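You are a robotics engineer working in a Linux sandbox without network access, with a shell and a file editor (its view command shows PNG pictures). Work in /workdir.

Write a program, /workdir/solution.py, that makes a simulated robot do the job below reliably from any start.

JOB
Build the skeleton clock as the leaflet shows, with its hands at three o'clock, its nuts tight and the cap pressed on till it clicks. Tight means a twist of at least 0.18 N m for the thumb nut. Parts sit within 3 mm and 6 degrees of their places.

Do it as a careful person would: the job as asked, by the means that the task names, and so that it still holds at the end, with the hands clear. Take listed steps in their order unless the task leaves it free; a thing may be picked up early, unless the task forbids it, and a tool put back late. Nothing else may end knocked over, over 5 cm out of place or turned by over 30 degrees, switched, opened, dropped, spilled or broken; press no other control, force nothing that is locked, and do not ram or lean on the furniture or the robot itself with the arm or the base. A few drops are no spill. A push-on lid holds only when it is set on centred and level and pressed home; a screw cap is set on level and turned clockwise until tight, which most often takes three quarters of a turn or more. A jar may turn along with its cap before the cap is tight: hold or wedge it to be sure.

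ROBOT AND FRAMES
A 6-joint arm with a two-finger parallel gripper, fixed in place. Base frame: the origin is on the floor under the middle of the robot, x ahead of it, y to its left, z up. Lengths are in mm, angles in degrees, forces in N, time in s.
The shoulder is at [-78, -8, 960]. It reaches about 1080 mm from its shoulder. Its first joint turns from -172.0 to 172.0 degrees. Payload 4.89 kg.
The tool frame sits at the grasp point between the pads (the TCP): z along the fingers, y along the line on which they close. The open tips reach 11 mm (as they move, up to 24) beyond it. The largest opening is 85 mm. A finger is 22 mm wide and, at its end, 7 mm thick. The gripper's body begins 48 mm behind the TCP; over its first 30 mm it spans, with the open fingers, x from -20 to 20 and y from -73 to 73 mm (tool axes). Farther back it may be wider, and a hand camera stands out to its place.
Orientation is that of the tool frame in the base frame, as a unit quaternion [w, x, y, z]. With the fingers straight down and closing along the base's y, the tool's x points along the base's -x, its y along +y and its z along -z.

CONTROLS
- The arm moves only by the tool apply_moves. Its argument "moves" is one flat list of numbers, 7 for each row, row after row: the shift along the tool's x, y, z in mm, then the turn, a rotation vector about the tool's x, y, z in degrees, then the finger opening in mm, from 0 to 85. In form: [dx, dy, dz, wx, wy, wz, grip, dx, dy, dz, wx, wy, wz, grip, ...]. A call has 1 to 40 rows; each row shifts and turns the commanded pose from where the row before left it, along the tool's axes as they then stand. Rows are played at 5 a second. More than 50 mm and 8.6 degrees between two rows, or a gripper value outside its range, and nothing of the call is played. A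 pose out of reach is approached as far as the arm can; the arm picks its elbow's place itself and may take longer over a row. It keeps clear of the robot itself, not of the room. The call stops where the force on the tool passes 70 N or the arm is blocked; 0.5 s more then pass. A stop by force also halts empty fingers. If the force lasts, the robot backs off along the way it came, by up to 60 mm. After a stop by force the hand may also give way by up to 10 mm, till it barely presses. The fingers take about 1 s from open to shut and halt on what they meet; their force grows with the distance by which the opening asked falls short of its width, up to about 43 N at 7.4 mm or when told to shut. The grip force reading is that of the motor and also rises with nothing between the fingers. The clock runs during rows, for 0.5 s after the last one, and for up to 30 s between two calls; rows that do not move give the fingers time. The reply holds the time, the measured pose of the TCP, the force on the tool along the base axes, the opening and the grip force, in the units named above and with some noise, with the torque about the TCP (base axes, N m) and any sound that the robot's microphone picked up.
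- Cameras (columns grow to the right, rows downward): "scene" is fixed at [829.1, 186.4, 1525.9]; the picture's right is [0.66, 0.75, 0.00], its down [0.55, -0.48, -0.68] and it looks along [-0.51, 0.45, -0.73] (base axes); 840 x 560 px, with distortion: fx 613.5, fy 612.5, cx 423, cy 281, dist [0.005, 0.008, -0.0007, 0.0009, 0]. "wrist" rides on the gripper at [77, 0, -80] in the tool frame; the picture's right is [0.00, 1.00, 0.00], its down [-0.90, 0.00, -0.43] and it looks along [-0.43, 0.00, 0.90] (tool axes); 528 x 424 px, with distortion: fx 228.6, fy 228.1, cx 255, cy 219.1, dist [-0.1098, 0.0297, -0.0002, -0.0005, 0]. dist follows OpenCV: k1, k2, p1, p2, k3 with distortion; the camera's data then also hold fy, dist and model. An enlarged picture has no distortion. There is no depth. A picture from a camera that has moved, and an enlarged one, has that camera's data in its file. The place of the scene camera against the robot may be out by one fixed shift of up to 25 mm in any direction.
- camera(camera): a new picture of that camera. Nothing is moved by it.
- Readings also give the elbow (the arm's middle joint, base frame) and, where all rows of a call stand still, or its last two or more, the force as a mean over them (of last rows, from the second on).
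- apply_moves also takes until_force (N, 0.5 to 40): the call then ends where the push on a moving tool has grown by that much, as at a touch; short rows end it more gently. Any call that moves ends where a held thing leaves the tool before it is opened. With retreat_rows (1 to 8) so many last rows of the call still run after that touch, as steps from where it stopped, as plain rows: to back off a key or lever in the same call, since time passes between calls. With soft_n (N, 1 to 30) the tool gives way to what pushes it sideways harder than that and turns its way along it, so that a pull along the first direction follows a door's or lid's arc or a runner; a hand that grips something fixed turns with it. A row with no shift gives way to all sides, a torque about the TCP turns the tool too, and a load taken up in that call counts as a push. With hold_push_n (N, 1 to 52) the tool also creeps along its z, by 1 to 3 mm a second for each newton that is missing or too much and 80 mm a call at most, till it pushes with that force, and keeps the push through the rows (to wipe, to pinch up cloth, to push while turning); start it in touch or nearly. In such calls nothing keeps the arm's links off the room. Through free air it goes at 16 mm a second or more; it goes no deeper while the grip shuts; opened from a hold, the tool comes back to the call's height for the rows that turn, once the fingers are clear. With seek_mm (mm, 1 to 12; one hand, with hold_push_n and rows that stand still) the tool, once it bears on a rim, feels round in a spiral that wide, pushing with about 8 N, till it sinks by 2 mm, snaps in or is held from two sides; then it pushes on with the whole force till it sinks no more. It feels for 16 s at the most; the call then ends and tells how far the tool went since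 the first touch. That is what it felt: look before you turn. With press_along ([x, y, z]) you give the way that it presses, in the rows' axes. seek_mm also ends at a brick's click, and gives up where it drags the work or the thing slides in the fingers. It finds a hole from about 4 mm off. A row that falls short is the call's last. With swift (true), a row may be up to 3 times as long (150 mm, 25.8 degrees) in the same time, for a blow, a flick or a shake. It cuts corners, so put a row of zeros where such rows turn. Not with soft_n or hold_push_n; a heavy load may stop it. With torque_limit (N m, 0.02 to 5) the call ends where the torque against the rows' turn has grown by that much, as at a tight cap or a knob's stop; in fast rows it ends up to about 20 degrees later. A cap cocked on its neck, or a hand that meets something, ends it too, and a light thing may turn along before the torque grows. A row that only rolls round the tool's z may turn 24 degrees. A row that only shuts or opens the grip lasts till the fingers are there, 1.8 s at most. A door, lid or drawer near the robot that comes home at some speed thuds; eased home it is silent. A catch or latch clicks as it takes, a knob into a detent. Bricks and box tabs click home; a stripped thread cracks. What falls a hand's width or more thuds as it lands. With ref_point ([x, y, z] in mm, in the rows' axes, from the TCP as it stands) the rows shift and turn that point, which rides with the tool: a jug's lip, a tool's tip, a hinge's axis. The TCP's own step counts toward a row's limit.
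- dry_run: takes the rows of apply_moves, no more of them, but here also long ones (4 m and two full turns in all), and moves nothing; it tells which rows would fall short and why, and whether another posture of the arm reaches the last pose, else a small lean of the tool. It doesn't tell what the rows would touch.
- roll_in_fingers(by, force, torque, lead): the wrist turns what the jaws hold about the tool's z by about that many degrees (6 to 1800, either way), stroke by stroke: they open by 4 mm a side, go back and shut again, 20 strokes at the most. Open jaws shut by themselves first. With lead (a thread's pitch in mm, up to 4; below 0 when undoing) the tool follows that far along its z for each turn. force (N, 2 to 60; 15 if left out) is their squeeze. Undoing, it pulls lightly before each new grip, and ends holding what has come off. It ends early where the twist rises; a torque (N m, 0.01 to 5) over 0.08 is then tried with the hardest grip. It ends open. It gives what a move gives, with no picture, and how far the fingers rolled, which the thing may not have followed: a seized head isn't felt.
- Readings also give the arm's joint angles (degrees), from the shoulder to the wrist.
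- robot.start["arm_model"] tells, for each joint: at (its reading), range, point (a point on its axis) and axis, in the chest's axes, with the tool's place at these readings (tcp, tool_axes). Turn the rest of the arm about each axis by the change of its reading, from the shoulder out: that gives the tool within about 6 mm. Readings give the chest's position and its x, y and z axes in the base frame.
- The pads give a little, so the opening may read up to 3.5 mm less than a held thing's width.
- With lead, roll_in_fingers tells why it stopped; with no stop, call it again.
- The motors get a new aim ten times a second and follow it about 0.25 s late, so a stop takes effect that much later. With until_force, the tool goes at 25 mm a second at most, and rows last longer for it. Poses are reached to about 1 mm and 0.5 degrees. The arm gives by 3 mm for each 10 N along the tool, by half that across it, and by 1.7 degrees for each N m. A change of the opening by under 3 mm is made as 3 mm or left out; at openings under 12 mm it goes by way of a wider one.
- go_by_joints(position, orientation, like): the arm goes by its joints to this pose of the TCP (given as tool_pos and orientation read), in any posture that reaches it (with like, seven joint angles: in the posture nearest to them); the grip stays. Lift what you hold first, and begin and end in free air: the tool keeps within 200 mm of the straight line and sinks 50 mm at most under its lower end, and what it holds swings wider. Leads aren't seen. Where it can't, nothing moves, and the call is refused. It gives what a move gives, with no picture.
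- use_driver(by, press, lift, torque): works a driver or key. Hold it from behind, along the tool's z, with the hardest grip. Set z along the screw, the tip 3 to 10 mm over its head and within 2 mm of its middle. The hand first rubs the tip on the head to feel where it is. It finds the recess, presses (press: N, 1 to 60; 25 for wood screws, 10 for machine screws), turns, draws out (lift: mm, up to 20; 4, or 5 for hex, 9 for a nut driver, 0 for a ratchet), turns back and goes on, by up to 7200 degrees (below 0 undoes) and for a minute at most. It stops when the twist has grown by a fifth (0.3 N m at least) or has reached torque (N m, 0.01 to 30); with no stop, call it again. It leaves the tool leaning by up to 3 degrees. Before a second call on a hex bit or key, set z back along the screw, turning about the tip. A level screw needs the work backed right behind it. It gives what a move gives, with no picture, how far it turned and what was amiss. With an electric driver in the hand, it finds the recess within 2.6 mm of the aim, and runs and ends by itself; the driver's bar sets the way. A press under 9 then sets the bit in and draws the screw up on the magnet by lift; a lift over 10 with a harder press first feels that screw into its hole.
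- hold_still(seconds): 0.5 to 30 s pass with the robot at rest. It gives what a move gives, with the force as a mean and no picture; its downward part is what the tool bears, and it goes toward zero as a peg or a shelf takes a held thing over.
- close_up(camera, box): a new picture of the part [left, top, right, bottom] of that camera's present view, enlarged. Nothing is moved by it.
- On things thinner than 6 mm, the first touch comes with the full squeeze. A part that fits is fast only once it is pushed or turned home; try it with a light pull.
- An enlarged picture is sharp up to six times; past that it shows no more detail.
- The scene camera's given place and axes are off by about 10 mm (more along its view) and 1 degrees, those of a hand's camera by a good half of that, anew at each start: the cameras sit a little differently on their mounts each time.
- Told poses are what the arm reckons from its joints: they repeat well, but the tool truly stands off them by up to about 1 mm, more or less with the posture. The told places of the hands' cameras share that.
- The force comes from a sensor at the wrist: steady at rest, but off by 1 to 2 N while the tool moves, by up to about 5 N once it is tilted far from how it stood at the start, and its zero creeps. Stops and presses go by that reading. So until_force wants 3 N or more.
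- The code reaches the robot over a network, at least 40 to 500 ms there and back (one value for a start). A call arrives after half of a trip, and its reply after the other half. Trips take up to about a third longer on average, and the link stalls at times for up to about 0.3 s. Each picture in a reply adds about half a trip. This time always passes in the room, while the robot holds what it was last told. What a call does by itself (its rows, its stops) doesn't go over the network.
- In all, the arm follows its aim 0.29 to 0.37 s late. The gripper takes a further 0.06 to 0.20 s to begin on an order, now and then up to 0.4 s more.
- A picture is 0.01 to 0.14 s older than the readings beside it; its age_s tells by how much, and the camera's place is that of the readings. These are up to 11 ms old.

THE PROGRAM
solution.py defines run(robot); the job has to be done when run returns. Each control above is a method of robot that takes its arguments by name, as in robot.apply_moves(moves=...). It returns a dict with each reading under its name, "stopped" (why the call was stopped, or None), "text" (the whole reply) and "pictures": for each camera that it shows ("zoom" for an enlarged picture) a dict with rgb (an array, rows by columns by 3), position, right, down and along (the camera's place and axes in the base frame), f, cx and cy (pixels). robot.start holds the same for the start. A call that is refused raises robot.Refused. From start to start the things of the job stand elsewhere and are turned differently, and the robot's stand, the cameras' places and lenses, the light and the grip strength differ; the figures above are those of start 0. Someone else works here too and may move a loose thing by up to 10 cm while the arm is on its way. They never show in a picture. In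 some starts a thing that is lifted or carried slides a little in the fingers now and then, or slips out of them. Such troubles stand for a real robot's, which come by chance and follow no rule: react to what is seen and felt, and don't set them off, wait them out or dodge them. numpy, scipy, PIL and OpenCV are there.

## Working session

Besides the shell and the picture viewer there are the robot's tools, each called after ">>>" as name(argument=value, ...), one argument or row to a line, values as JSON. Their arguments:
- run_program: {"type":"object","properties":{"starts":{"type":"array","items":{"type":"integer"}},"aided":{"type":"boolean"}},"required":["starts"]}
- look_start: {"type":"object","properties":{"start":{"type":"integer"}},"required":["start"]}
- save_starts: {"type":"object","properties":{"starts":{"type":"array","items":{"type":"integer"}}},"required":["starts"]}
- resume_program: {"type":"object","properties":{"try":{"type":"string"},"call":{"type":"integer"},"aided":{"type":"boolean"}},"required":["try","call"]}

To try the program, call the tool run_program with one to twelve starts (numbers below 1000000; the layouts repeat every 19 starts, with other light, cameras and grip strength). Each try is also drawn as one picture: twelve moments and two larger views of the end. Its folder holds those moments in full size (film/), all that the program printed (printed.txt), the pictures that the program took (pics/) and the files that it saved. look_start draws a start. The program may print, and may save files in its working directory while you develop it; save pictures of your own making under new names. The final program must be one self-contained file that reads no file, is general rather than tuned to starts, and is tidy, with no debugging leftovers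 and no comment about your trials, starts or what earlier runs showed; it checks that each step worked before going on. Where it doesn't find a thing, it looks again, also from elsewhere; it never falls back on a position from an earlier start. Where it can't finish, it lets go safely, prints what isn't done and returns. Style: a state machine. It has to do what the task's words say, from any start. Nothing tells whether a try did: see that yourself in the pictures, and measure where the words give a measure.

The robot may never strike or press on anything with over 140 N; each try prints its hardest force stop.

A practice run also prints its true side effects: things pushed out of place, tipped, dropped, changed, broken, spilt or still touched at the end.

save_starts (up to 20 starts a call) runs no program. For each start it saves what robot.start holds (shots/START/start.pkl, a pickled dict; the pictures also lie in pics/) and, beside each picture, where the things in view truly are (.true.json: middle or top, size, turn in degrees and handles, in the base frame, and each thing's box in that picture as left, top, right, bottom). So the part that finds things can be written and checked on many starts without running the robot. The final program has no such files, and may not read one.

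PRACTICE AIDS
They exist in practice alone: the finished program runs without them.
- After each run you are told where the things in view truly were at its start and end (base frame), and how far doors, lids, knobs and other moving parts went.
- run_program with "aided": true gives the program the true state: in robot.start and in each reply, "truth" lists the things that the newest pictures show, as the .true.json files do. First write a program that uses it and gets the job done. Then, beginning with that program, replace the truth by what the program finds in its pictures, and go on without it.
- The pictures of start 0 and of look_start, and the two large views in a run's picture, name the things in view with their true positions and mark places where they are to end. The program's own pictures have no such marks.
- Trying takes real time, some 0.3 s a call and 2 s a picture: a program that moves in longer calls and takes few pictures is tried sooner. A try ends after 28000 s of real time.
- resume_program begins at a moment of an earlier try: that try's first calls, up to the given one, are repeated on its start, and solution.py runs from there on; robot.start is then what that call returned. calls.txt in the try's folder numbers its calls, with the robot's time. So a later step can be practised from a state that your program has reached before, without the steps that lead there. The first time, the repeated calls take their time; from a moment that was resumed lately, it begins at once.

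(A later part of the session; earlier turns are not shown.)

View /tmp/a.png

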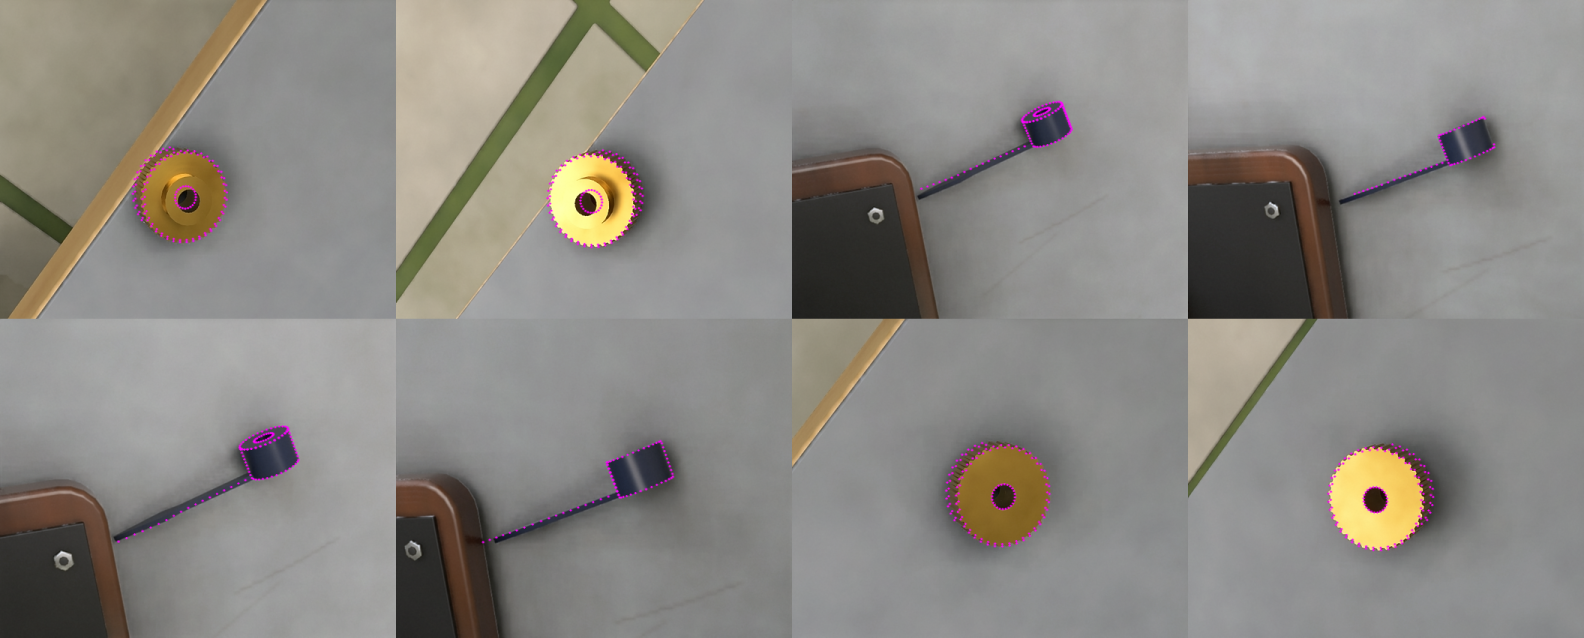

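```bash
cd /workdir && ls && wc -l src/* && cat build.sh && cat src/a_geometry.py src/b_models.py
```

```text
build.sh
dev
pics
runs
shots
solution.py
src
start0
  125 src/a_geometry.py
  231 src/b_models.py
   96 src/c_hand.py
  397 src/d_vision.py
  233 src/e_robot.py
  359 src/f_plan.py
  541 src/g_machine.py
 1982 total
#!/bin/bash
# build.sh [final | python line for the hooks]
cd /workdir
if [ "$1" = final ]; then cat src/*.py > solution.py; else cat src/*.py dev/hooks.py > solution.py; echo "$1" >> solution.py; fi
python3 -c "import runpy,os,shutil; os.chdir('/tmp'); runpy.run_path('/workdir/solution.py')" && wc -l solution.py
"""Builds the skeleton clock of the leaflet and sets its hands to three o'clock.

Parts are found with the wrist camera by fitting edge models to its pictures, measured again
in the fingers, fed onto their pins under a force guard and checked before the next step.
Lengths are in mm and angles in degrees; a pose is a 4 x 4 matrix in the base frame.
"""
import itertools
import math
from contextlib import suppress
from dataclasses import dataclass
from enum import Enum, auto
from functools import cache, cached_property

import cv2
import numpy as np
from scipy.ndimage import maximum_filter1d
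from scipy.optimize import least_squares
from scipy.spatial import ConvexHull
from scipy.spatial.transform import Rotation

# --------------------------------------------------------------------------- geometry

UP = np.array([0.0, 0.0, 1.0])


def pose(rotation=np.eye(3), position=(0, 0, 0)):
    out = np.eye(4)
    out[:3, :3], out[:3, 3] = rotation, position
    return out


def shift(x=0.0, y=0.0, z=0.0):
    return pose(position=(x, y, z))


def rotation(vector):
    return Rotation.from_rotvec(np.asarray(vector, float), degrees=True).as_matrix()


def turn(x=0.0, y=0.0, z=0.0):
    return pose(rotation((x, y, z)))


def rotation_vector(matrix):
    return Rotation.from_matrix(matrix[:3, :3]).as_rotvec(degrees=True)


def angle_of(frame):
    return norm(rotation_vector(frame))


def inverse(frame):
    return pose(frame[:3, :3].T, -frame[:3, :3].T @ frame[:3, 3])


def carry(frame, points):
    return np.asarray(points, float) @ frame[:3, :3].T + frame[:3, 3]


def nudged(frame, step):
    """The pose after a shift step[:3] and a turn step[3:6] along its own axes."""
    return frame @ pose(rotation(step[3:6]), step[:3])


def raised(frame, height):
    return shift(z=height) @ frame


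def spun(frame, angle, centre):
    """The pose turned anticlockwise about the vertical through `centre`."""
    return shift(*centre) @ turn(z=angle) @ shift(*-centre) @ frame


def between(start, goal, stride=45.0, swing=8.0):
    """Poses that lead straight from start to goal in steps of at most `stride` and `swing`."""
    way = inverse(start) @ goal
    step = np.r_[way[:3, 3], rotation_vector(way)]
    count = max(1, math.ceil(max(norm(step[:3]) / stride, norm(step[3:]) / swing)))
    return [nudged(start, step * (i + 1) / count) for i in range(count)]


def norm(vector):
    return float(np.linalg.norm(vector))


def unit(vectors):
    return vectors / np.maximum(np.linalg.norm(vectors, axis=-1, keepdims=True), 1e-9)


def wrap(angle, period=360.0):
    return (angle + period / 2) % period - period / 2


def heading(vector):
    return math.degrees(math.atan2(vector[1], vector[0]))


def angle_between(a, b):
    return math.degrees(math.acos(np.clip(unit(a) @ unit(b), -1, 1)))


def tilt_of(frame):
    return angle_between(frame[:3, 2], UP)


def aligned(frame, own, wanted, pivot):
    """The pose turned about one of its points so that direction `own` becomes `wanted`."""
    swing = pose(rotation(unit(np.cross(own, wanted)) * angle_between(own, wanted)))
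    centre = carry(frame, pivot)
    return shift(*centre) @ swing @ shift(*-centre) @ frame


def around(radius, height=0.0, count=24, centre=(0, 0)):
    angles = (np.arange(count) + 0.5) * 2 * np.pi / count
    return np.stack([centre[0] + radius * np.cos(angles), centre[1] + radius * np.sin(angles),
                     np.full(count, float(height))], axis=1)


def grid(xs, ys, zs):
    return np.array(list(itertools.product(xs, ys, zs)), float)


def span(low, high, pitch):
    return np.linspace(low, high, max(2, math.ceil((high - low) / pitch) + 1))


# --------------------------------------------------------------------------- the clock's parts
# A part's frame has its origin at the foot of its bore and z up the bore. The board's origin
# lies on the table under the centre arbor, with x towards three o'clock and y towards twelve.

SCREWS = np.array([[85, 38, 20.5], [-85, 38, 20.5], [-85, -78, 20.5], [85, -78, 20.5]])
BOARD_OUTLINE = [(-100, -98.5), (100, -98.5), (100, 73), (45, 145.5), (-45, 145.5), (-100, 73)]
PLATE_OUTLINE = [(-93.1, -87.6), (93.1, -87.6), (93.1, 47.6), (-93.1, 47.6)]
ARBOR, PIN_A, PIN_B = (0, 0, 99), (-13.7, -46, 37.6), (18, -31.2, 44.7)
LEFT_STUD, RIGHT_STUD, BELL_STUD = (-83, 0, 70), (83, 0, 70), (0, 108, 62)
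DIAL_MARK = np.array([0, 57.7, 5.2])

# An edge sample is a row: point, tangent, surface normal, the range of (normal . direction to
# the camera) in which it shows, and its flags.
POINT, TANGENT, NORMAL, SHOWS, FLAGS = slice(0, 3), slice(3, 6), slice(6, 9), slice(9, 11), 11
COARSE, FINE, ROUND = 1, 2, 4
ALWAYS, FACING, AVERTED, GRAZING = (-2, 2), (0.1, 2), (-2, -0.2), (-0.1, 0.1)


def samples(points, tangents, normals, shows, flags):
    return np.hstack([points, tangents, normals, np.tile([*shows, flags], (len(points), 1))])


def circle(radius, height, centre=(0, 0), shows=ALWAYS, flags=COARSE | FINE, slope=0.0):
    count = int(10 + 8 * math.sqrt(radius))
    outward = around(1, 0, count)
    normals = outward * math.cos(slope) + UP * math.sin(slope)
    flags |= ROUND if centre == (0, 0) else 0
    return samples(around(radius, height, count, centre), np.cross(UP, outward), normals,
                   shows, flags)


def toothed(root, crest, height, shows=ALWAYS):
    return np.vstack([circle((root + crest) / 2, height, shows=shows, flags=COARSE),
                      circle(root, height, shows=shows, flags=FINE),
                      circle(crest, height, shows=shows, flags=FINE)])


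def outline(corners, height, pitch, shows=ALWAYS):
    """Edge samples along a polygon whose corners run anticlockwise."""
    corners = np.array([[x, y, height] for x, y in corners], float)
    rows = []
    for a, b in zip(corners, np.roll(corners, -1, axis=0)):
        count = round(norm(b - a) / pitch)
        tangents = np.tile(unit(b - a), (count, 1))
        points = a + np.outer((np.arange(count) + 0.5) / max(count, 1), b - a)
        rows.append(samples(points, tangents, np.cross(tangents, UP), shows, COARSE | FINE))
    return np.vstack(rows)


def rectangle(half_x, half_y):
    return [(-half_x, -half_y), (half_x, -half_y), (half_x, half_y), (-half_x, half_y)]


def disc(radius, height, centre=(0, 0), inner=0.0):
    """Points that cover a top face."""
    rings = [around(r, height, int(3 * r) + 1, centre) for r in span(inner, radius, 2)]
    return np.vstack(rings)


def slab(corners, height):
    corners = np.array(corners, np.float32)
    low, high = corners.min(0), corners.max(0)
    points = grid(span(low[0], high[0], 2), span(low[1], high[1], 2), [height])
    inside = [cv2.pointPolygonTest(corners, (x, y), True) > -1 for x, y, _ in points]
    return points[inside]


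@dataclass(eq=False)
class Model:
    """What one kind of part looks like and how it is held."""
    name: str
    colour: str                   # colour class of `face`
    anchors: list                 # (kind of spot in a picture, the point that it marks)
    face: np.ndarray              # points of the top face
    edges: np.ndarray
    tops: np.ndarray              # points that cover it as seen from above
    symmetry: float               # it looks the same after this turn; 0 if round
    hub: tuple = (0, 0)           # radius and top of a boss that hides edges below it
    max_tilt: float = 0           # how far it may lean where it lies
    width: float = 0              # between the pads
    tip_height: float = 0         # of the finger tips above the part's foot
    upright: "Model" = None       # if it has tumbled: the model of the same part standing,
    attitude: np.ndarray = None   # and the pose of that model in this one's frame

    @cached_property
    def radius(self):
        return float(np.linalg.norm(self.tops[:, :2], axis=1).max())

    @cached_property
    def top(self):
        return np.array([0.0, 0.0, self.anchors[0][1][2]])

    @cached_property
    def body(self):
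        """Points that enclose it: its top faces and their shadow at its foot."""
        some = self.tops[::len(self.tops) // 400 + 1]
        return np.vstack([some, some * [1, 1, 0]])

    def edges_with(self, flags):
        return self.edges[self.edges[:, FLAGS].astype(int) & flags == flags]


def gear(colour, height, root):
    wheel, crest = height - 12, root + 1.75
    holes = [circle(5.35, wheel, tuple(c[:2])) for c in around(16.5, count=5)]
    return Model(f"{colour} gear", colour, [("bore", (0, 0, height))],
                 np.vstack([around(5.5, height, 8), around(23, wheel, 16)]),
                 np.vstack([circle(3.2, height), toothed(root, crest, wheel), *holes,
                            toothed(root, crest, wheel - 4, FACING)]),
                 np.vstack([disc(crest, wheel), disc(8.75, height)]),
                 symmetry=72, hub=(8.75, height), max_tilt=45, width=16, tip_height=wheel + 1.5)


def hand(name, half_outline):
    corners = half_outline + [(-x, y) for x, y in reversed(half_outline)]
    edges = np.vstack([circle(3.2, 10), circle(8, 10), circle(8, 0, shows=FACING),
                       outline(corners, 1.2, 2.5)])
    edges = edges[(edges[:, FLAGS] >= ROUND) | (edges[:, 1] > 8.5)]
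    return Model(name, "blued", [("bore", (0, 0, 10)), ("hub", (0, 0, 6))], around(5.6, 10, 12),
                 edges, np.vstack([disc(8, 10), slab(corners, 1.5)]),
                 symmetry=360, hub=(8, 10), max_tilt=20, width=16, tip_height=2.5)


def bell():
    power, dome = 2.7, []
    for arc in np.radians(np.arange(3, 75, 7)):
        r, z = math.cos(arc) ** (2 / power), math.sin(arc) ** (2 / power)
        slope = math.atan2(28 * z ** (power - 1), 21 * r ** (power - 1))
        dome.append(circle(28.1 * r, 21 * z, shows=GRAZING, slope=slope))
    hole = [circle(3.5, 21), circle(3.5, 18.8, shows=AVERTED)]
    return Model("bell", "steel", [("bore", (0, 0, 21))], around(16, 17, 16),
                 np.vstack([*hole, *hole, circle(28, 0, shows=FACING), *dome]),
                 np.vstack([disc(28, 12), disc(20, 21)]),
                 symmetry=0, max_tilt=20, width=56, tip_height=0.2)


def bridge():
    holes = [circle(3.4, 6, (x, 0)) for x in (0, -83, 83)]
    corners = rectangle(96, 13)
    return Model("bridge", "steel", [("bore", (0, 0, 6)), ("bore", (83, 0, 6))],
                 grid((-65, -40, -15, 15, 40, 65), (-7, 7), [6]),
                 np.vstack([*holes, outline(corners, 6, 5), outline(corners, 0, 10, FACING)]),
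                 slab(corners, 6), symmetry=180, max_tilt=20, width=26, tip_height=-3)


def dial():
    bar = outline(rectangle(95, 11), 3, 4)
    reach = np.linalg.norm(bar[:, :2], axis=1)
    bar = bar[(reach > 64) | ((reach > 14) & (reach < 37))]
    edges = [circle(3.2, 14), circle(10, 14), circle(39, 5.2), circle(62, 5.2), bar,
             circle(3.4, 3, (-83, 0)), circle(3.4, 3, (83, 0))]
    return Model("dial", "white", [("bore", (0, 0, 14))], around(55, 5.2, 36),
                 np.vstack(edges),
                 np.vstack([disc(62, 5.2, inner=39), disc(10, 14), slab(rectangle(95, 11), 3)]),
                 symmetry=180, hub=(10, 14), max_tilt=30, width=20, tip_height=4)


def board():
    pins = [disc(3, z, (x, y))
            for x, y, z in (ARBOR, PIN_A, PIN_B, LEFT_STUD, RIGHT_STUD, BELL_STUD)]
    posts = [disc(8, 50, (x, y)) for x, y, _ in (LEFT_STUD, RIGHT_STUD, BELL_STUD)]
    screws = [disc(3, z, (x, y)) for x, y, z in SCREWS]
    return Model("backboard", "black", [("screw", screw) for screw in SCREWS],
                 grid((-70, 70), (-70, -45, 25), [18.3]),
                 np.vstack([outline(PLATE_OUTLINE, 18.3, 8), outline(BOARD_OUTLINE, 16, 8)]),
                 np.vstack([slab(BOARD_OUTLINE, 18.3), *pins, *posts, *screws]), symmetry=360)


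def drum(radius, low, high):
    """The edges of a cylinder as they show from any side."""
    outward = around(1, count=36)
    rims = [circle(radius, height, shows=FACING, slope=slope)
            for height, end in ((low, -1), (high, 1)) for slope in (0, end * math.pi / 2)]
    sides = [samples(radius * outward + height * UP, np.tile(UP, (36, 1)), outward, GRAZING,
                     COARSE | FINE) for height in span(low + 0.7, high - 0.7, 1.2)]
    return np.vstack(rims + sides)


def tumbled(model, drums, spot, *turns):
    """The models of a small part, made of `drums`, that has come to rest after each turn."""
    top = model.top[2]
    rows = [drum(*sizes) for sizes in drums] + [circle(3.2, 0, shows=FACING, slope=-math.pi / 2)]
    if model is not CAP:
        rows.append(circle(3.2, top, shows=FACING, slope=math.pi / 2))
    rows = np.vstack([*rows, model.edges[model.edges[:, FLAGS] < ROUND]])
    solid = np.vstack([model.tops] + [around(radius, height) for radius, low, high in drums
                                      for height in span(low, high, 2)])
    models = []
    for way in turns:
        attitude = way @ shift(z=5 - top)
        attitude = raised(attitude, -carry(attitude, solid)[:, 2].min())
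        sightlines = rows[:, None, POINT] + span(1, 25, 1)[:, None] * attitude[2, :3]
        out, up = np.linalg.norm(sightlines[..., :2], axis=2), sightlines[..., 2]
        hidden = sum((out < radius - 1) & (up > low + 1) & (up < high - 1)
                     for radius, low, high in drums).any(1)
        edges = rows[~hidden & (rows[:, NORMAL] @ attitude[2, :3] > -0.6)]
        edges = np.hstack([carry(attitude, edges[:, POINT]), carry(way, edges[:, TANGENT]),
                           carry(way, edges[:, NORMAL]), edges[:, SHOWS.start:]])
        on_head, middle = tilt_of(way) > 179, carry(attitude, (0, 0, top - 5))
        anchors = ([("bore", (0, 0, attitude[2, 3]))] if on_head else
                   [(spot, middle + off) for off in (0, *around(1.5, count=4))])
        models.append(Model(model.name, model.colour, anchors,
                            carry(attitude, around(5.5, top - 5, 12)), edges,
                            carry(attitude, solid), model.symmetry if on_head else 360,
                            max_tilt=16, width=model.width, upright=model, attitude=attitude))
    return models


BOARD, BRIDGE, DIAL, BELL = board(), bridge(), dial(), bell()
COPPER_GEAR = gear("copper", 16, 24.25)
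STEEL_GEAR = gear("steel", 23, 25.25)
BRASS_GEAR = gear("brass", 30, 26.25)
HOUR_HAND = hand("hour hand", [(1.8, 7), (1.5, 22), (5.4, 27), (0.4, 38)])
MINUTE_HAND = hand("minute hand", [(2.1, 7), (1.4, 32), (3, 40), (0.4, 56)])
NUT = Model("thumb nut", "brass", [("bore", (0, 0, 14))], around(8, 14, 12),
            np.vstack([circle(3.25, 14), toothed(12.6, 13.25, 14),
                       toothed(12.6, 13.25, 4, FACING)]),
            disc(13, 14), symmetry=0, max_tilt=30, width=25, tip_height=4.5)
CAP = Model("cap", "brass", [("brass", (0, 0, 11)), ("brass", (0, 0, 7))], disc(3, 15),
            np.vstack([circle(4, 15), circle(7.5, 11), circle(7.5, 0, shows=FACING)]),
            np.vstack([disc(7.5, 11), disc(4, 15)]),
            symmetry=0, max_tilt=10, width=15, tip_height=2)


ON_HEAD, ON_SIDE = turn(y=180), turn(y=90)
HAND_TURNS = ON_HEAD, ON_SIDE @ turn(z=-6), turn(y=-90) @ turn(z=6)
TUMBLED = {NUT: tumbled(NUT, [(6.5, 0, 4), (13, 4, 14)], "nut", ON_HEAD, ON_SIDE),
           CAP: tumbled(CAP, [(7.5, 0, 11), (4, 11, 15)], "brass", ON_HEAD, ON_SIDE, turn(y=131)),
           HOUR_HAND: tumbled(HOUR_HAND, [(8, 0, 10)], "hub", *HAND_TURNS),
           MINUTE_HAND: tumbled(MINUTE_HAND, [(8, 0, 10)], "hub", *HAND_TURNS)}
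```

```bash
cd /workdir && cat src/c_hand.py src/d_vision.py
```

```text
# --------------------------------------------------------------------------- arm and gripper

SHOULDER = np.array([60.0, 0.0, 960.0])            # on the axis of the first joint
WRIST_BEHIND, WRIST_ASIDE, WRIST_OFFSET, WRIST_RADIUS = 242.1, 134.1, 100.0, 62.0
MAX_STRETCH, MAX_ROLL = 811.0, 169.0
CAMERA = pose([[0, -0.9036, -0.4284], [1, 0, 0], [0, -0.4284, 0.9036]], (77, 0, -80))
DOWN = turn(y=180)                                 # fingers down, camera towards -x
WIDE_OPEN, SHUT = 85.0, 0.0

PALM = np.vstack([grid((-20, 20), (-40, 40), [-48]), grid((-40, 40), (-42, 42), [-75])])
HOUSINGS = [grid((-42, 42), (-42, 42), (-75, -130)), grid((58, 98), (-20, 20), (-100, -60)),
            grid((-67, -40), (-19, 19), (-100, -58))]


def finger_reach(opening):
    """How far the finger tips stand beyond the TCP."""
    return math.sqrt(57 ** 2 - ((opening - 12) / 2) ** 2) - 32.5


def finger_tips(opening):
    across = np.outer((1, -1), (opening / 2, opening / 2 + 8)).ravel()
    return grid((-11, 0, 11), across, [finger_reach(opening)])


def finger_blocks(opening):
    """Convex blocks (corner points, tool frame) that enclose the fingers and their links."""
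    tip, pad = finger_reach(opening), opening / 2
    blocks = [np.vstack([grid((-11, 11), (pad, pad + 7), [tip]),
                         grid((-11, 11), (pad, pad + 7), [tip - 38])]),
              np.vstack([grid((-8, 8), (pad + 7, pad + 12), [tip - 12]),
                         grid((-14, 14), (pad + 4, pad + 20), [tip - 36]),
                         grid((-14, 14), (pad + 4, pad + 34), [tip - 52])]),
              np.vstack([grid((-20, 20), (pad + 1, pad + 20), [tip - 40]),
                         grid((-20, 20), (pad + 1, pad + 36), [tip - 58]),
                         grid((-20, 20), (20, 73), [-80])])]
    return blocks + [block * [1, -1, 1] for block in blocks]


def skin(block, pitch):
    """Points on and just under the surface of a convex block."""
    points = grid(*(span(low, high, pitch) for low, high in zip(block.min(0), block.max(0))))
    faces = ConvexHull(block).equations
    outside = (points @ faces[:, :3].T + faces[:, 3]).max(1)
    return np.vstack([block, points[(outside < 0.01) & (outside > -0.7 * pitch)]])


@cache
def finger_points(opening):
    return np.vstack([skin(block, 4) for block in finger_blocks(opening)])


BODY_POINTS = np.vstack([skin(block, 7) for block in [PALM, *HOUSINGS]])


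def wrist_of(tool):
    """The two ends of the wrist's last link, and where the forearm meets it."""
    axis = tool[:3, 2]
    outer = tool[:3, 3] - WRIST_BEHIND * axis
    x, y, _ = outer - SHOULDER
    swing = math.atan2(y, x) - math.asin(min(1, WRIST_ASIDE / math.hypot(x, y)))
    side = np.array([-math.sin(swing), math.cos(swing), 0])
    inner = outer - WRIST_OFFSET * unit(np.cross(axis, side))
    return outer, inner, inner - WRIST_ASIDE * side


def posture(tool):
    """How far the arm is stretched, and the roll of its last joint, with the tool there."""
    outer, inner, forearm = wrist_of(tool)
    back, own = inner - outer, tool[:3, 0]
    roll = math.atan2(own @ np.cross(tool[:3, 2], back), own @ back)
    return norm(forearm - SHOULDER), math.degrees(roll)


def bearing(point):
    return heading(point - SHOULDER)


def distance_out(point):
    return norm((point - SHOULDER)[:2])


def strain(tool):
    """How awkward a tool pose is; infinite if the arm cannot take it. It is least with the
    camera on the robot's side, where it stays clear of the leaflet behind the work."""
    stretch, roll = posture(tool)
    overhang = distance_out(wrist_of(tool)[0]) - distance_out(tool[:3, 3])
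    if stretch > MAX_STRETCH or abs(roll) > MAX_ROLL or overhang > 150:
        return math.inf
    return (roll / 100) ** 4 + (max(0, stretch - 788) / 12) ** 2 + max(0, overhang - 20) / 25


def facing_out(point):
    """Axes at the point with x leading straight away from the robot."""
    return pose(rotation((0, 0, bearing(point))), point)

# --------------------------------------------------------------------------- seeing

SEARCH_SCALE = 1.25     # pixels a millimetre at which parts are searched for and rated
EDGE_FLOOR = 4.0        # gradients much weaker than this count as grain
BATCH = 400             # poses that are rated at a time
LEAST_SCORE = 0.35      # a part is not believed in below this agreement
# A fit goes through stages: the picture's scale, the edges used and their reach in pixels.
COARSE_STAGES = [(SEARCH_SCALE, COARSE, 3), (SEARCH_SCALE, COARSE, 2), (SEARCH_SCALE, COARSE, 2)]
FINE_STAGES = [(2.5, FINE, 3), (2.5, FINE, 2), (5, FINE, 2), (10, FINE, 2), (10, FINE, 2)]


class View:
    """An undistorted picture and the true pose of the camera that took it."""

    def __init__(self, rgb, focal, centre, camera, clear, grey=128):
        self.rgb, self.focal, self.centre, self.camera = rgb, focal, centre, camera
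        self.clear = clear                      # where the gripper is not in the way
        self.grey = grey                        # the brightness of the bare table
        self.reductions = {}

    def project(self, points):
        local = carry(inverse(self.camera), points)
        return self.focal * local[..., :2] / np.maximum(local[..., 2:], 1) + self.centre

    def rays(self, pixels):
        flat = (np.asarray(pixels, float) - self.centre) / self.focal
        return unit(np.concatenate([flat, np.ones_like(flat[..., :1])], -1) @ self.camera[:3, :3].T)

    def on_plane(self, pixels, point, normal=UP):
        rays, eye = self.rays(pixels), self.camera[:3, 3]
        return eye + rays * ((point - eye) @ normal / (rays @ normal))[..., None]

    def scale_at(self, point):
        return self.focal / max(carry(inverse(self.camera), point)[2], 30)

    def reduced(self, point, scale=SEARCH_SCALE):
        """This view at no more than about `scale` pixels a millimetre near the point."""
        level = round(3 * math.log2(self.scale_at(point) / scale))
        if level <= 0:
            return self
        if level not in self.reductions:
            k = 2 ** (-level / 3)
            rgb, clear = (cv2.resize(image, None, fx=k, fy=k, interpolation=cv2.INTER_AREA)
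                          for image in (self.rgb, self.clear))
            self.reductions[level] = View(rgb, self.focal * k, (self.centre + 0.5) * k - 0.5,
                                          self.camera, clear, self.grey)
        return self.reductions[level]

    def shows(self, points):
        return sample(self.clear, self.project(points)) > 0.9

    def colours(self, points):
        return sample(self.rgb, self.project(points))[self.shows(points)]

    @cached_property
    def tensor(self):
        """Gradient structure: its strength and the two parts of its doubled angle."""
        image = cv2.GaussianBlur(16 * np.sqrt(self.rgb), (0, 0), 0.7)
        gx = cv2.Scharr(image, cv2.CV_32F, 1, 0, scale=1 / 32)
        gy = cv2.Scharr(image, cv2.CV_32F, 0, 1, scale=1 / 32)
        return np.dstack([(gx * gx + gy * gy).sum(2), (gx * gx - gy * gy).sum(2),
                          2 * (gx * gy).sum(2)])

    @cached_property
    def directions(self):
        """Doubled edge angles, near unit length on any clear edge, and the `clear` mask."""
        strength = self.tensor[..., :1]
        floor = EDGE_FLOOR ** 2 + 0.25 * cv2.dilate(strength, np.ones((5, 5)))[..., None]
        return np.dstack([self.tensor[..., 1:] / (strength + floor) * 1.25, self.clear])


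def sample(image, pixels):
    """Bilinear values of the image at pixels (..., 2); zero outside."""
    pixels = np.asarray(pixels, np.float32)
    flat = pixels.reshape(-1, 2)
    padded = np.zeros((len(flat) // 1024 + 1, 1024, 2), np.float32)
    padded.reshape(-1, 2)[:len(flat)] = flat
    values = cv2.remap(image, padded, None, cv2.INTER_LINEAR)
    return values.reshape(-1, *image.shape[2:])[:len(flat)].reshape(
        *pixels.shape[:-1], *image.shape[2:])


def trace(model, edges, poses, view):
    """Pixels, unit normals and visibility of a model's edge samples for a stack of poses."""
    local = (inverse(view.camera) @ poses).astype(np.float32)
    rows = np.ascontiguousarray(edges.T, np.float32)
    axes, origin = local[:, :3, :3], local[:, :3, 3:]
    x, y, depth = np.moveaxis(axes @ rows[POINT] + origin, 1, 0)
    tx, ty, tz = np.moveaxis(axes @ rows[TANGENT], 1, 0)
    depth = np.maximum(depth, 1)
    x, y = x / depth, y / depth
    nx, ny = ty - y * tz, x * tz - tx
    size = np.sqrt(nx * nx + ny * ny) + 1e-6
    sx, sy, sz = np.moveaxis(-axes.transpose(0, 2, 1) @ origin - rows[POINT], 1, 0)
    (px, py, pz), (fx, fy, fz), (least, most) = rows[POINT], rows[NORMAL], rows[SHOWS]
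    facing = (sx * fx + sy * fy + sz * fz) / np.sqrt(sx * sx + sy * sy + sz * sz)
    visible = (facing > least) & (facing < most)
    radius, top = model.hub
    if radius:
        way = np.clip(-(px * sx + py * sy) / (sx * sx + sy * sy + 1e-3), 0,
                      np.maximum(top - pz, 0) / np.maximum(sz, 1))
        visible &= (way <= 0) | ((px + way * sx) ** 2 + (py + way * sy) ** 2 > (radius + 0.3) ** 2)
    pixels = [float(view.focal) * a + float(c) for a, c in zip((x, y), view.centre)]
    return np.stack(pixels, -1), np.stack([nx / size, ny / size], -1), visible


def agreement(model, edges, poses, view):
    """For each pose, how well the picture's edges follow the model's: 0 by chance, 1 at best.

    Samples out of view are left out, but a pose needs a fair share of them in view."""
    poses = poses.reshape(-1, 4, 4)
    if len(poses) > BATCH:
        return np.concatenate([agreement(model, edges, poses[first:first + BATCH], view)
                               for first in range(0, len(poses), BATCH)])
    pixels, normals, visible = trace(model, edges, poses, view)
    seen = sample(view.directions, pixels)
    nx, ny = normals[..., 0], normals[..., 1]
    match = seen[..., 0] * (nx * nx - ny * ny) + seen[..., 1] * 2 * nx * ny
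    used = visible & (seen[..., 2] > 0.9)
    weight = np.maximum(0.75 * used.sum(1) + 0.25 * visible.sum(1), 0.5 * visible.sum(1) + 1)
    return (match * used).sum(1) / weight


def nearest_edges(view, pixels, normals, reach):
    """The strongest edge within `reach` pixels along each normal, and whether it is a fit one."""
    steps = np.arange(-reach - 1, reach + 2.0)
    seen = sample(view.tensor, pixels[:, None] + steps[:, None] * normals[:, None])
    nx, ny = normals[:, :1], normals[:, 1:]
    across = (seen[..., 0] + seen[..., 1] * (nx * nx - ny * ny) + seen[..., 2] * 2 * nx * ny) / 2
    size = np.sqrt(np.maximum(across, 0))
    left, middle, right = size[:, :-2], size[:, 1:-1], size[:, 2:]
    fit = ((middle >= left) & (middle >= right) & (middle > 0.6 * EDGE_FLOOR)
           & (across[:, 1:-1] > 0.7 * seen[:, 1:-1, 0]))
    best = (fit * np.sqrt(middle) * np.exp(-(steps[1:-1] / reach) ** 2)).argmax(1)
    pick = np.arange(len(pixels)), best
    bend = np.minimum(left[pick] - 2 * middle[pick] + right[pick], -1e-3)
    offset = steps[1:-1][best] + np.clip(0.5 * (left[pick] - right[pick]) / bend, -0.5, 0.5)
    return pixels + offset[:, None] * normals, fit[pick] & (sample(view.clear, pixels) > 0.9)


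def refine(model, start, views, slack, stages=COARSE_STAGES + FINE_STAGES):
    """Fits a pose to the edges in the views. `slack` is how far the pose is expected to be off
    along and about its own axes (six figures, mm and degrees, about the top of the bore)."""
    origin, step = start @ shift(*model.top), np.zeros(6)

    def placed(change):
        return nudged(origin, change) @ shift(*-model.top)

    for scale, flags, reach in stages:
        edges, pairs = model.edges_with(flags), []
        for view in views:
            view = view.reduced(origin[:3, 3], scale)
            pixels, normals, visible = (a[0] for a in trace(model, edges, placed(step)[None], view))
            found, fit = nearest_edges(view, pixels, normals, reach)
            fit &= visible
            pairs.append((view, edges[fit, POINT], found[fit], normals[fit]))

        def misses(change):
            frame = placed(change)
            return np.concatenate([((view.project(carry(frame, points)) - found) * normals).sum(1)
                                   for view, points, found, normals in pairs])

        now = misses(step)
        slopes = np.stack([(misses(step + 0.01 * e) - now) / 0.01 for e in np.eye(6)], 1)
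        stiffness, change = np.diag(1 / np.square(slack)), np.zeros(6)
        for softness in (reach, reach / 2, reach / 3, reach / 4):
            weights = 1 / (1 + ((now + slopes @ change) / softness) ** 2)
            change = -np.linalg.solve(slopes.T @ (weights[:, None] * slopes) + stiffness,
                                      slopes.T @ (weights * now) + stiffness @ step)
        step = step + change
    return placed(step)


def rate(model, frame, views):
    """Mean agreement of a pose with the views."""
    edges, point = model.edges_with(COARSE), carry(frame, model.top)
    return float(np.mean([agreement(model, edges, frame[None], view.reduced(point))[0]
                          for view in views]))


def spot_response(image, scale, inner, outer):
    """How much brighter a disc is than the ring round it (radii in mm)."""
    half = math.ceil(outer * scale)
    distance = np.hypot(*np.mgrid[-half:half + 1, -half:half + 1]) / scale
    core, ring = distance <= inner, (distance > (inner + outer) / 2) & (distance <= outer)
    return cv2.filter2D(image, -1, (core / core.sum() - ring / ring.sum()).astype(np.float32))


def spots(view, kind, scale):
    """Pixels that may be a bore, a hand's hub, the cap, a nut or a screw, the clearest first."""
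    light = np.log(view.rgb + 12)
    grey, yellow = light.mean(2), light[..., 1] - light[..., 2]
    image, inner, outer, least = {"bore": (-grey, 2.4, 6, 0.12), "hub": (-grey, 6.5, 13, 0.12),
                                  "brass": (yellow, 6, 14, 0.12), "nut": (yellow, 11, 22, 0.12),
                                  "screw": (grey, 2.6, 6.5, 0.2)}[kind]
    response = spot_response(image, scale, inner, outer) * (view.clear > 0.9)
    window = np.ones((2 * math.ceil(1.5 * inner * scale) + 1,) * 2)
    rows, columns = np.nonzero((response >= cv2.dilate(response, window)) & (response > least))
    order = np.argsort(-response[rows, columns])
    return np.stack([columns, rows], 1)[order].astype(float)


def colour_fits(model, frame, views):
    """Whether the part's face has its colour. Pictures are balanced so that the table is grey."""
    seen = np.vstack([view.colours(carry(frame, model.face)) for view in views])
    if len(seen) < 3:
        return False
    unclipped = seen[seen.max(1) < 235]
    glare = len(unclipped) < 0.25 * len(seen)
    red, green, blue = np.median(seen if glare else unclipped, axis=0) + 4
    yellowness = (green - blue) / max(red - blue, 1)
    return {"copper": red > 1.3 * blue and (yellowness < 0.56 or glare),
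            "brass": (blue < 0.6 * green and yellowness > 0.5) or (glare and blue < red),
            "steel": red < 1.2 * green and blue > 0.72 * green,
            "white": red < 1.2 * green and blue > 0.7 * green and green > 110,
            "blued": blue > 1.03 * red,
            "black": red < 1.25 * green and green < 140}[model.colour]


def leanings(limit, pitch):
    """Turns that tip the z axis by up to `limit` in all directions, and their angles."""
    vectors = np.vstack([around(a, count=max(1, round(6.3 * a / pitch)))
                         for a in np.arange(0, limit + 1, pitch)])
    return np.array([turn(*v) for v in vectors]), np.linalg.norm(vectors, axis=1)


def showing(model, frame, views, steepest=62):
    """Those of the views that show a good part of the model, and not edge on."""
    points = carry(frame, model.edges[::4, POINT])
    return [view for view in views if view.shows(points).mean() > 0.5
            and angle_between(view.camera[:3, 3] - frame[:3, 3], frame[:3, 2]) < steepest]


def best(items, count):
    return sorted(items, key=lambda item: -item[0])[:count]


def hypotheses(model, view, views, level, heights, max_tilt, within=np.inf, keep=3):
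    """The likeliest poses of a part that grow from spots in `view`, as judged by all `views`.

    The part's foot is taken to lie at one of `heights` along the z of pose `level`, to lean by
    up to `max_tilt` from it and to be no farther than `within` from its origin."""
    origin, normal = level[:3, 3], level[:3, 2]
    middle = view.on_plane(np.array(view.rgb.shape[1::-1]) / 2, origin, normal)
    focus = middle if within > 150 else carry(level, model.top)
    view = view.reduced(focus)
    edges, rounds = model.edges_with(COARSE), model.edges_with(COARSE | ROUND)
    few, rounds = edges[::len(edges) // 90 + 1], rounds[::len(rounds) // 70 + 1]
    leans, angles = leanings(max_tilt, 8)
    centred = all(norm(anchor[:2]) == 0 for _, anchor in model.anchors)
    spins = np.array([turn(z=a) for a in
                      span(0, model.symmetry if centred else 360, 90 / model.radius)[:-1]])
    some = slice(len(heights) // 4, None, max(1, len(heights) // 2))

    seated = []
    for kind, anchor in model.anchors:
        pixels = spots(view, kind, view.scale_at(focus))
        places = np.stack([view.on_plane(pixels, carry(level, (0, 0, anchor[2] + h)), normal)
                           for h in heights], 1)
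        near = np.linalg.norm(places - origin, axis=2).min(1) < within + norm(anchor)
        for choices in places[near][:50]:
            seats = np.array([pose(level[:3, :3], place) for place in choices])
            score, likely, back = 0, seats[some], inverse(shift(*anchor))
            if centred:
                leaned = (likely[:, None] @ leans).reshape(-1, 4, 4)
                scores = agreement(model, rounds, leaned @ back, view)
                score, likely = scores.max(), np.vstack([likely, leaned[np.argsort(-scores)[:6]]])
            seated.append((score, likely, seats, back))

    spun = []
    for _, likely, seats, back in best(seated, 16 if centred else len(seated)):
        scores = agreement(model, few, likely[:, None] @ spins @ back, view)
        seat, spin = divmod(scores.argmax(), len(spins))
        guess = likely[seat] @ spins[spin] @ back
        if colour_fits(model, guess, [view]):
            spun.append((scores.max(), guess, seats[:, None] @ leans @ spins[spin] @ back))

    found = []
    for _, guess, poses in best(spun, keep + 1):
        judges = [v.reduced(guess[:3, 3]) for v in showing(model, guess, views)] or [view]
        scores = np.mean([agreement(model, few, poses, v) for v in judges], 0)
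        scores -= 0.002 * np.tile(angles, len(heights))
        found.append((scores.max(), poses.reshape(-1, 4, 4)[scores.argmax()]))
    return [frame for _, frame in best(found, keep)]


@dataclass(eq=False)
class Sighting:
    model: Model
    pose: np.ndarray
    score: float = 1.0

    @property
    def top(self):
        return carry(self.pose, self.model.top)

    @property
    def middle(self):
        return carry(self.pose, self.model.top / 2)

    @property
    def tops(self):
        return carry(self.pose, self.model.tops)

    def covers(self, point):
        """Whether the point lies in or under this part."""
        tops = self.tops
        above = np.linalg.norm(tops[:, :2] - point[:2], axis=1) < 4
        return bool((tops[above, 2] > point[2] - 2.5).any())


def sight(model, start, views, slack=(3, 3, 4, 5, 5, 5), fine=True):
    """Fits a part from a first guess; the score is 0 if its colour is wrong."""
    views = showing(model, start, views)
    if not views:
        return Sighting(model, start, 0.0)
    frame = refine(model, start, views, slack, COARSE_STAGES + fine * FINE_STAGES)
    if model is DIAL:
        marks = [np.vstack([view.colours(carry(frame, around(1.5) + DIAL_MARK * [1, side, 1]))
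                            for view in views]) for side in (1, -1)]
        redness = [(m[:, 0] - m[:, 1]).mean() if len(m) else 40 for m in marks]
        frame = frame if redness[0] >= redness[1] else frame @ turn(z=180)
    return Sighting(model, frame, rate(model, frame, views) * colour_fits(model, frame, views))


def candidates(model, views, level, heights, within=np.inf, fine=False, tilt=0):
    """Sightings of one kind of part in a set of views, the best first."""
    tilt = max(tilt, model.max_tilt)
    found = [sight(model, guess, views, fine=fine) for view in views
             for guess in hypotheses(model, view, views, level, heights, tilt, within)]
    return sorted(found, key=lambda sighting: -sighting.score)


def threaded(model, views, seat, rise):
    """The best sighting of a part on a pin, at any turn and up to `rise` above its seat."""
    poses = np.array([seat @ shift(z=height) @ turn(z=spin) for height in span(0, rise, 1.5)
                      for spin in span(0, model.symmetry, 60 / model.radius)])
    edges = model.edges_with(COARSE)
    scores = sum(agreement(model, edges[::len(edges) // 120 + 1], poses, view.reduced(seat[:3, 3]))
                 for view in views)
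    return sight(model, poses[scores.argmax()], views, (1, 1, 1, 0.3, 0.3, 3))


def distinct(sightings, known):
    """The sure sightings that take up no room of a known thing or of a better sighting."""
    kept = []
    for sighting in sorted(sightings, key=lambda sighting: -sighting.score):
        if sighting.score > LEAST_SCORE and not any(
                other.covers(sighting.middle) or norm((other.top - sighting.top)[:2]) < 12
                for other in known + kept):
            kept.append(sighting)
    return kept


def screw_pixel(view, point, reach):
    """Where a screw head within `reach` of the point shows in the view, or None."""
    pitch, rim = 0.2, 23
    axis = np.arange(-rim - round(reach / pitch), rim + round(reach / pitch) + 1) * pitch
    if not view.shows(point + around(reach + 4, count=8)).all():
        return None
    patch = sample(view.rgb.min(2), view.project(point + grid(axis, axis, [0])))
    distance = np.hypot(*np.mgrid[-rim:rim + 1, -rim:rim + 1]) * pitch
    head = (distance > 1.5) & (distance < 2.7)
    dark = (distance < 1.1) | ((distance > 3.4) & (distance < 4.4))
    kernel = (head / head.sum() - dark / dark.sum()).astype(np.float32)
    response = cv2.filter2D(patch.reshape(len(axis), -1), -1, kernel)[rim:-rim, rim:-rim]
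    peak = np.array(np.unravel_index(response.argmax(), response.shape))
    if response.max() < 20 or peak.min() == 0 or peak.max() == len(response) - 1:
        return None
    lines = response[peak[0] - 1:peak[0] + 2, peak[1]], response[peak[0], peak[1] - 1:peak[1] + 2]
    finer = [0.5 * (a - c) / min(a - 2 * b + c, -1e-6) for a, b, c in lines]
    return view.project(point + [*(axis[peak + rim] + np.array(finer) * pitch), 0])


def screws_seen(view, frame, reach):
    """(screw, pixel) for each screw that shows near where the board's pose puts it."""
    found = [(screw, screw_pixel(view, carry(frame, screw), reach)) for screw in SCREWS]
    return [(screw, pixel) for screw, pixel in found if pixel is not None]


def looks_bare(points, views):
    """For each point, the share of the views showing it in which it has the table's grey."""
    shown, bare = np.zeros(len(points)), np.zeros(len(points))
    for view in views:
        view = view.reduced(points.mean(0), 0.7)
        light, shows = np.log(sample(view.rgb, view.project(points)) + 8), view.shows(points)
        shown += shows
        brightness = np.exp(light[:, 1]) / (view.grey + 8)
        bare += shows & (np.ptp(light, axis=1) < 0.13) & (brightness > 0.55) & (brightness < 1.35)
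    return bare / np.maximum(shown, 1)


def stands_free(sighting, views):
    """Whether there is bare table beside it, as there is not beside a figure in the leaflet."""
    ring = sighting.pose[:3, 3] + around(sighting.model.radius + 18)
    return looks_bare(ring, showing(sighting.model, sighting.pose, views) or views).mean() > 0.15
```

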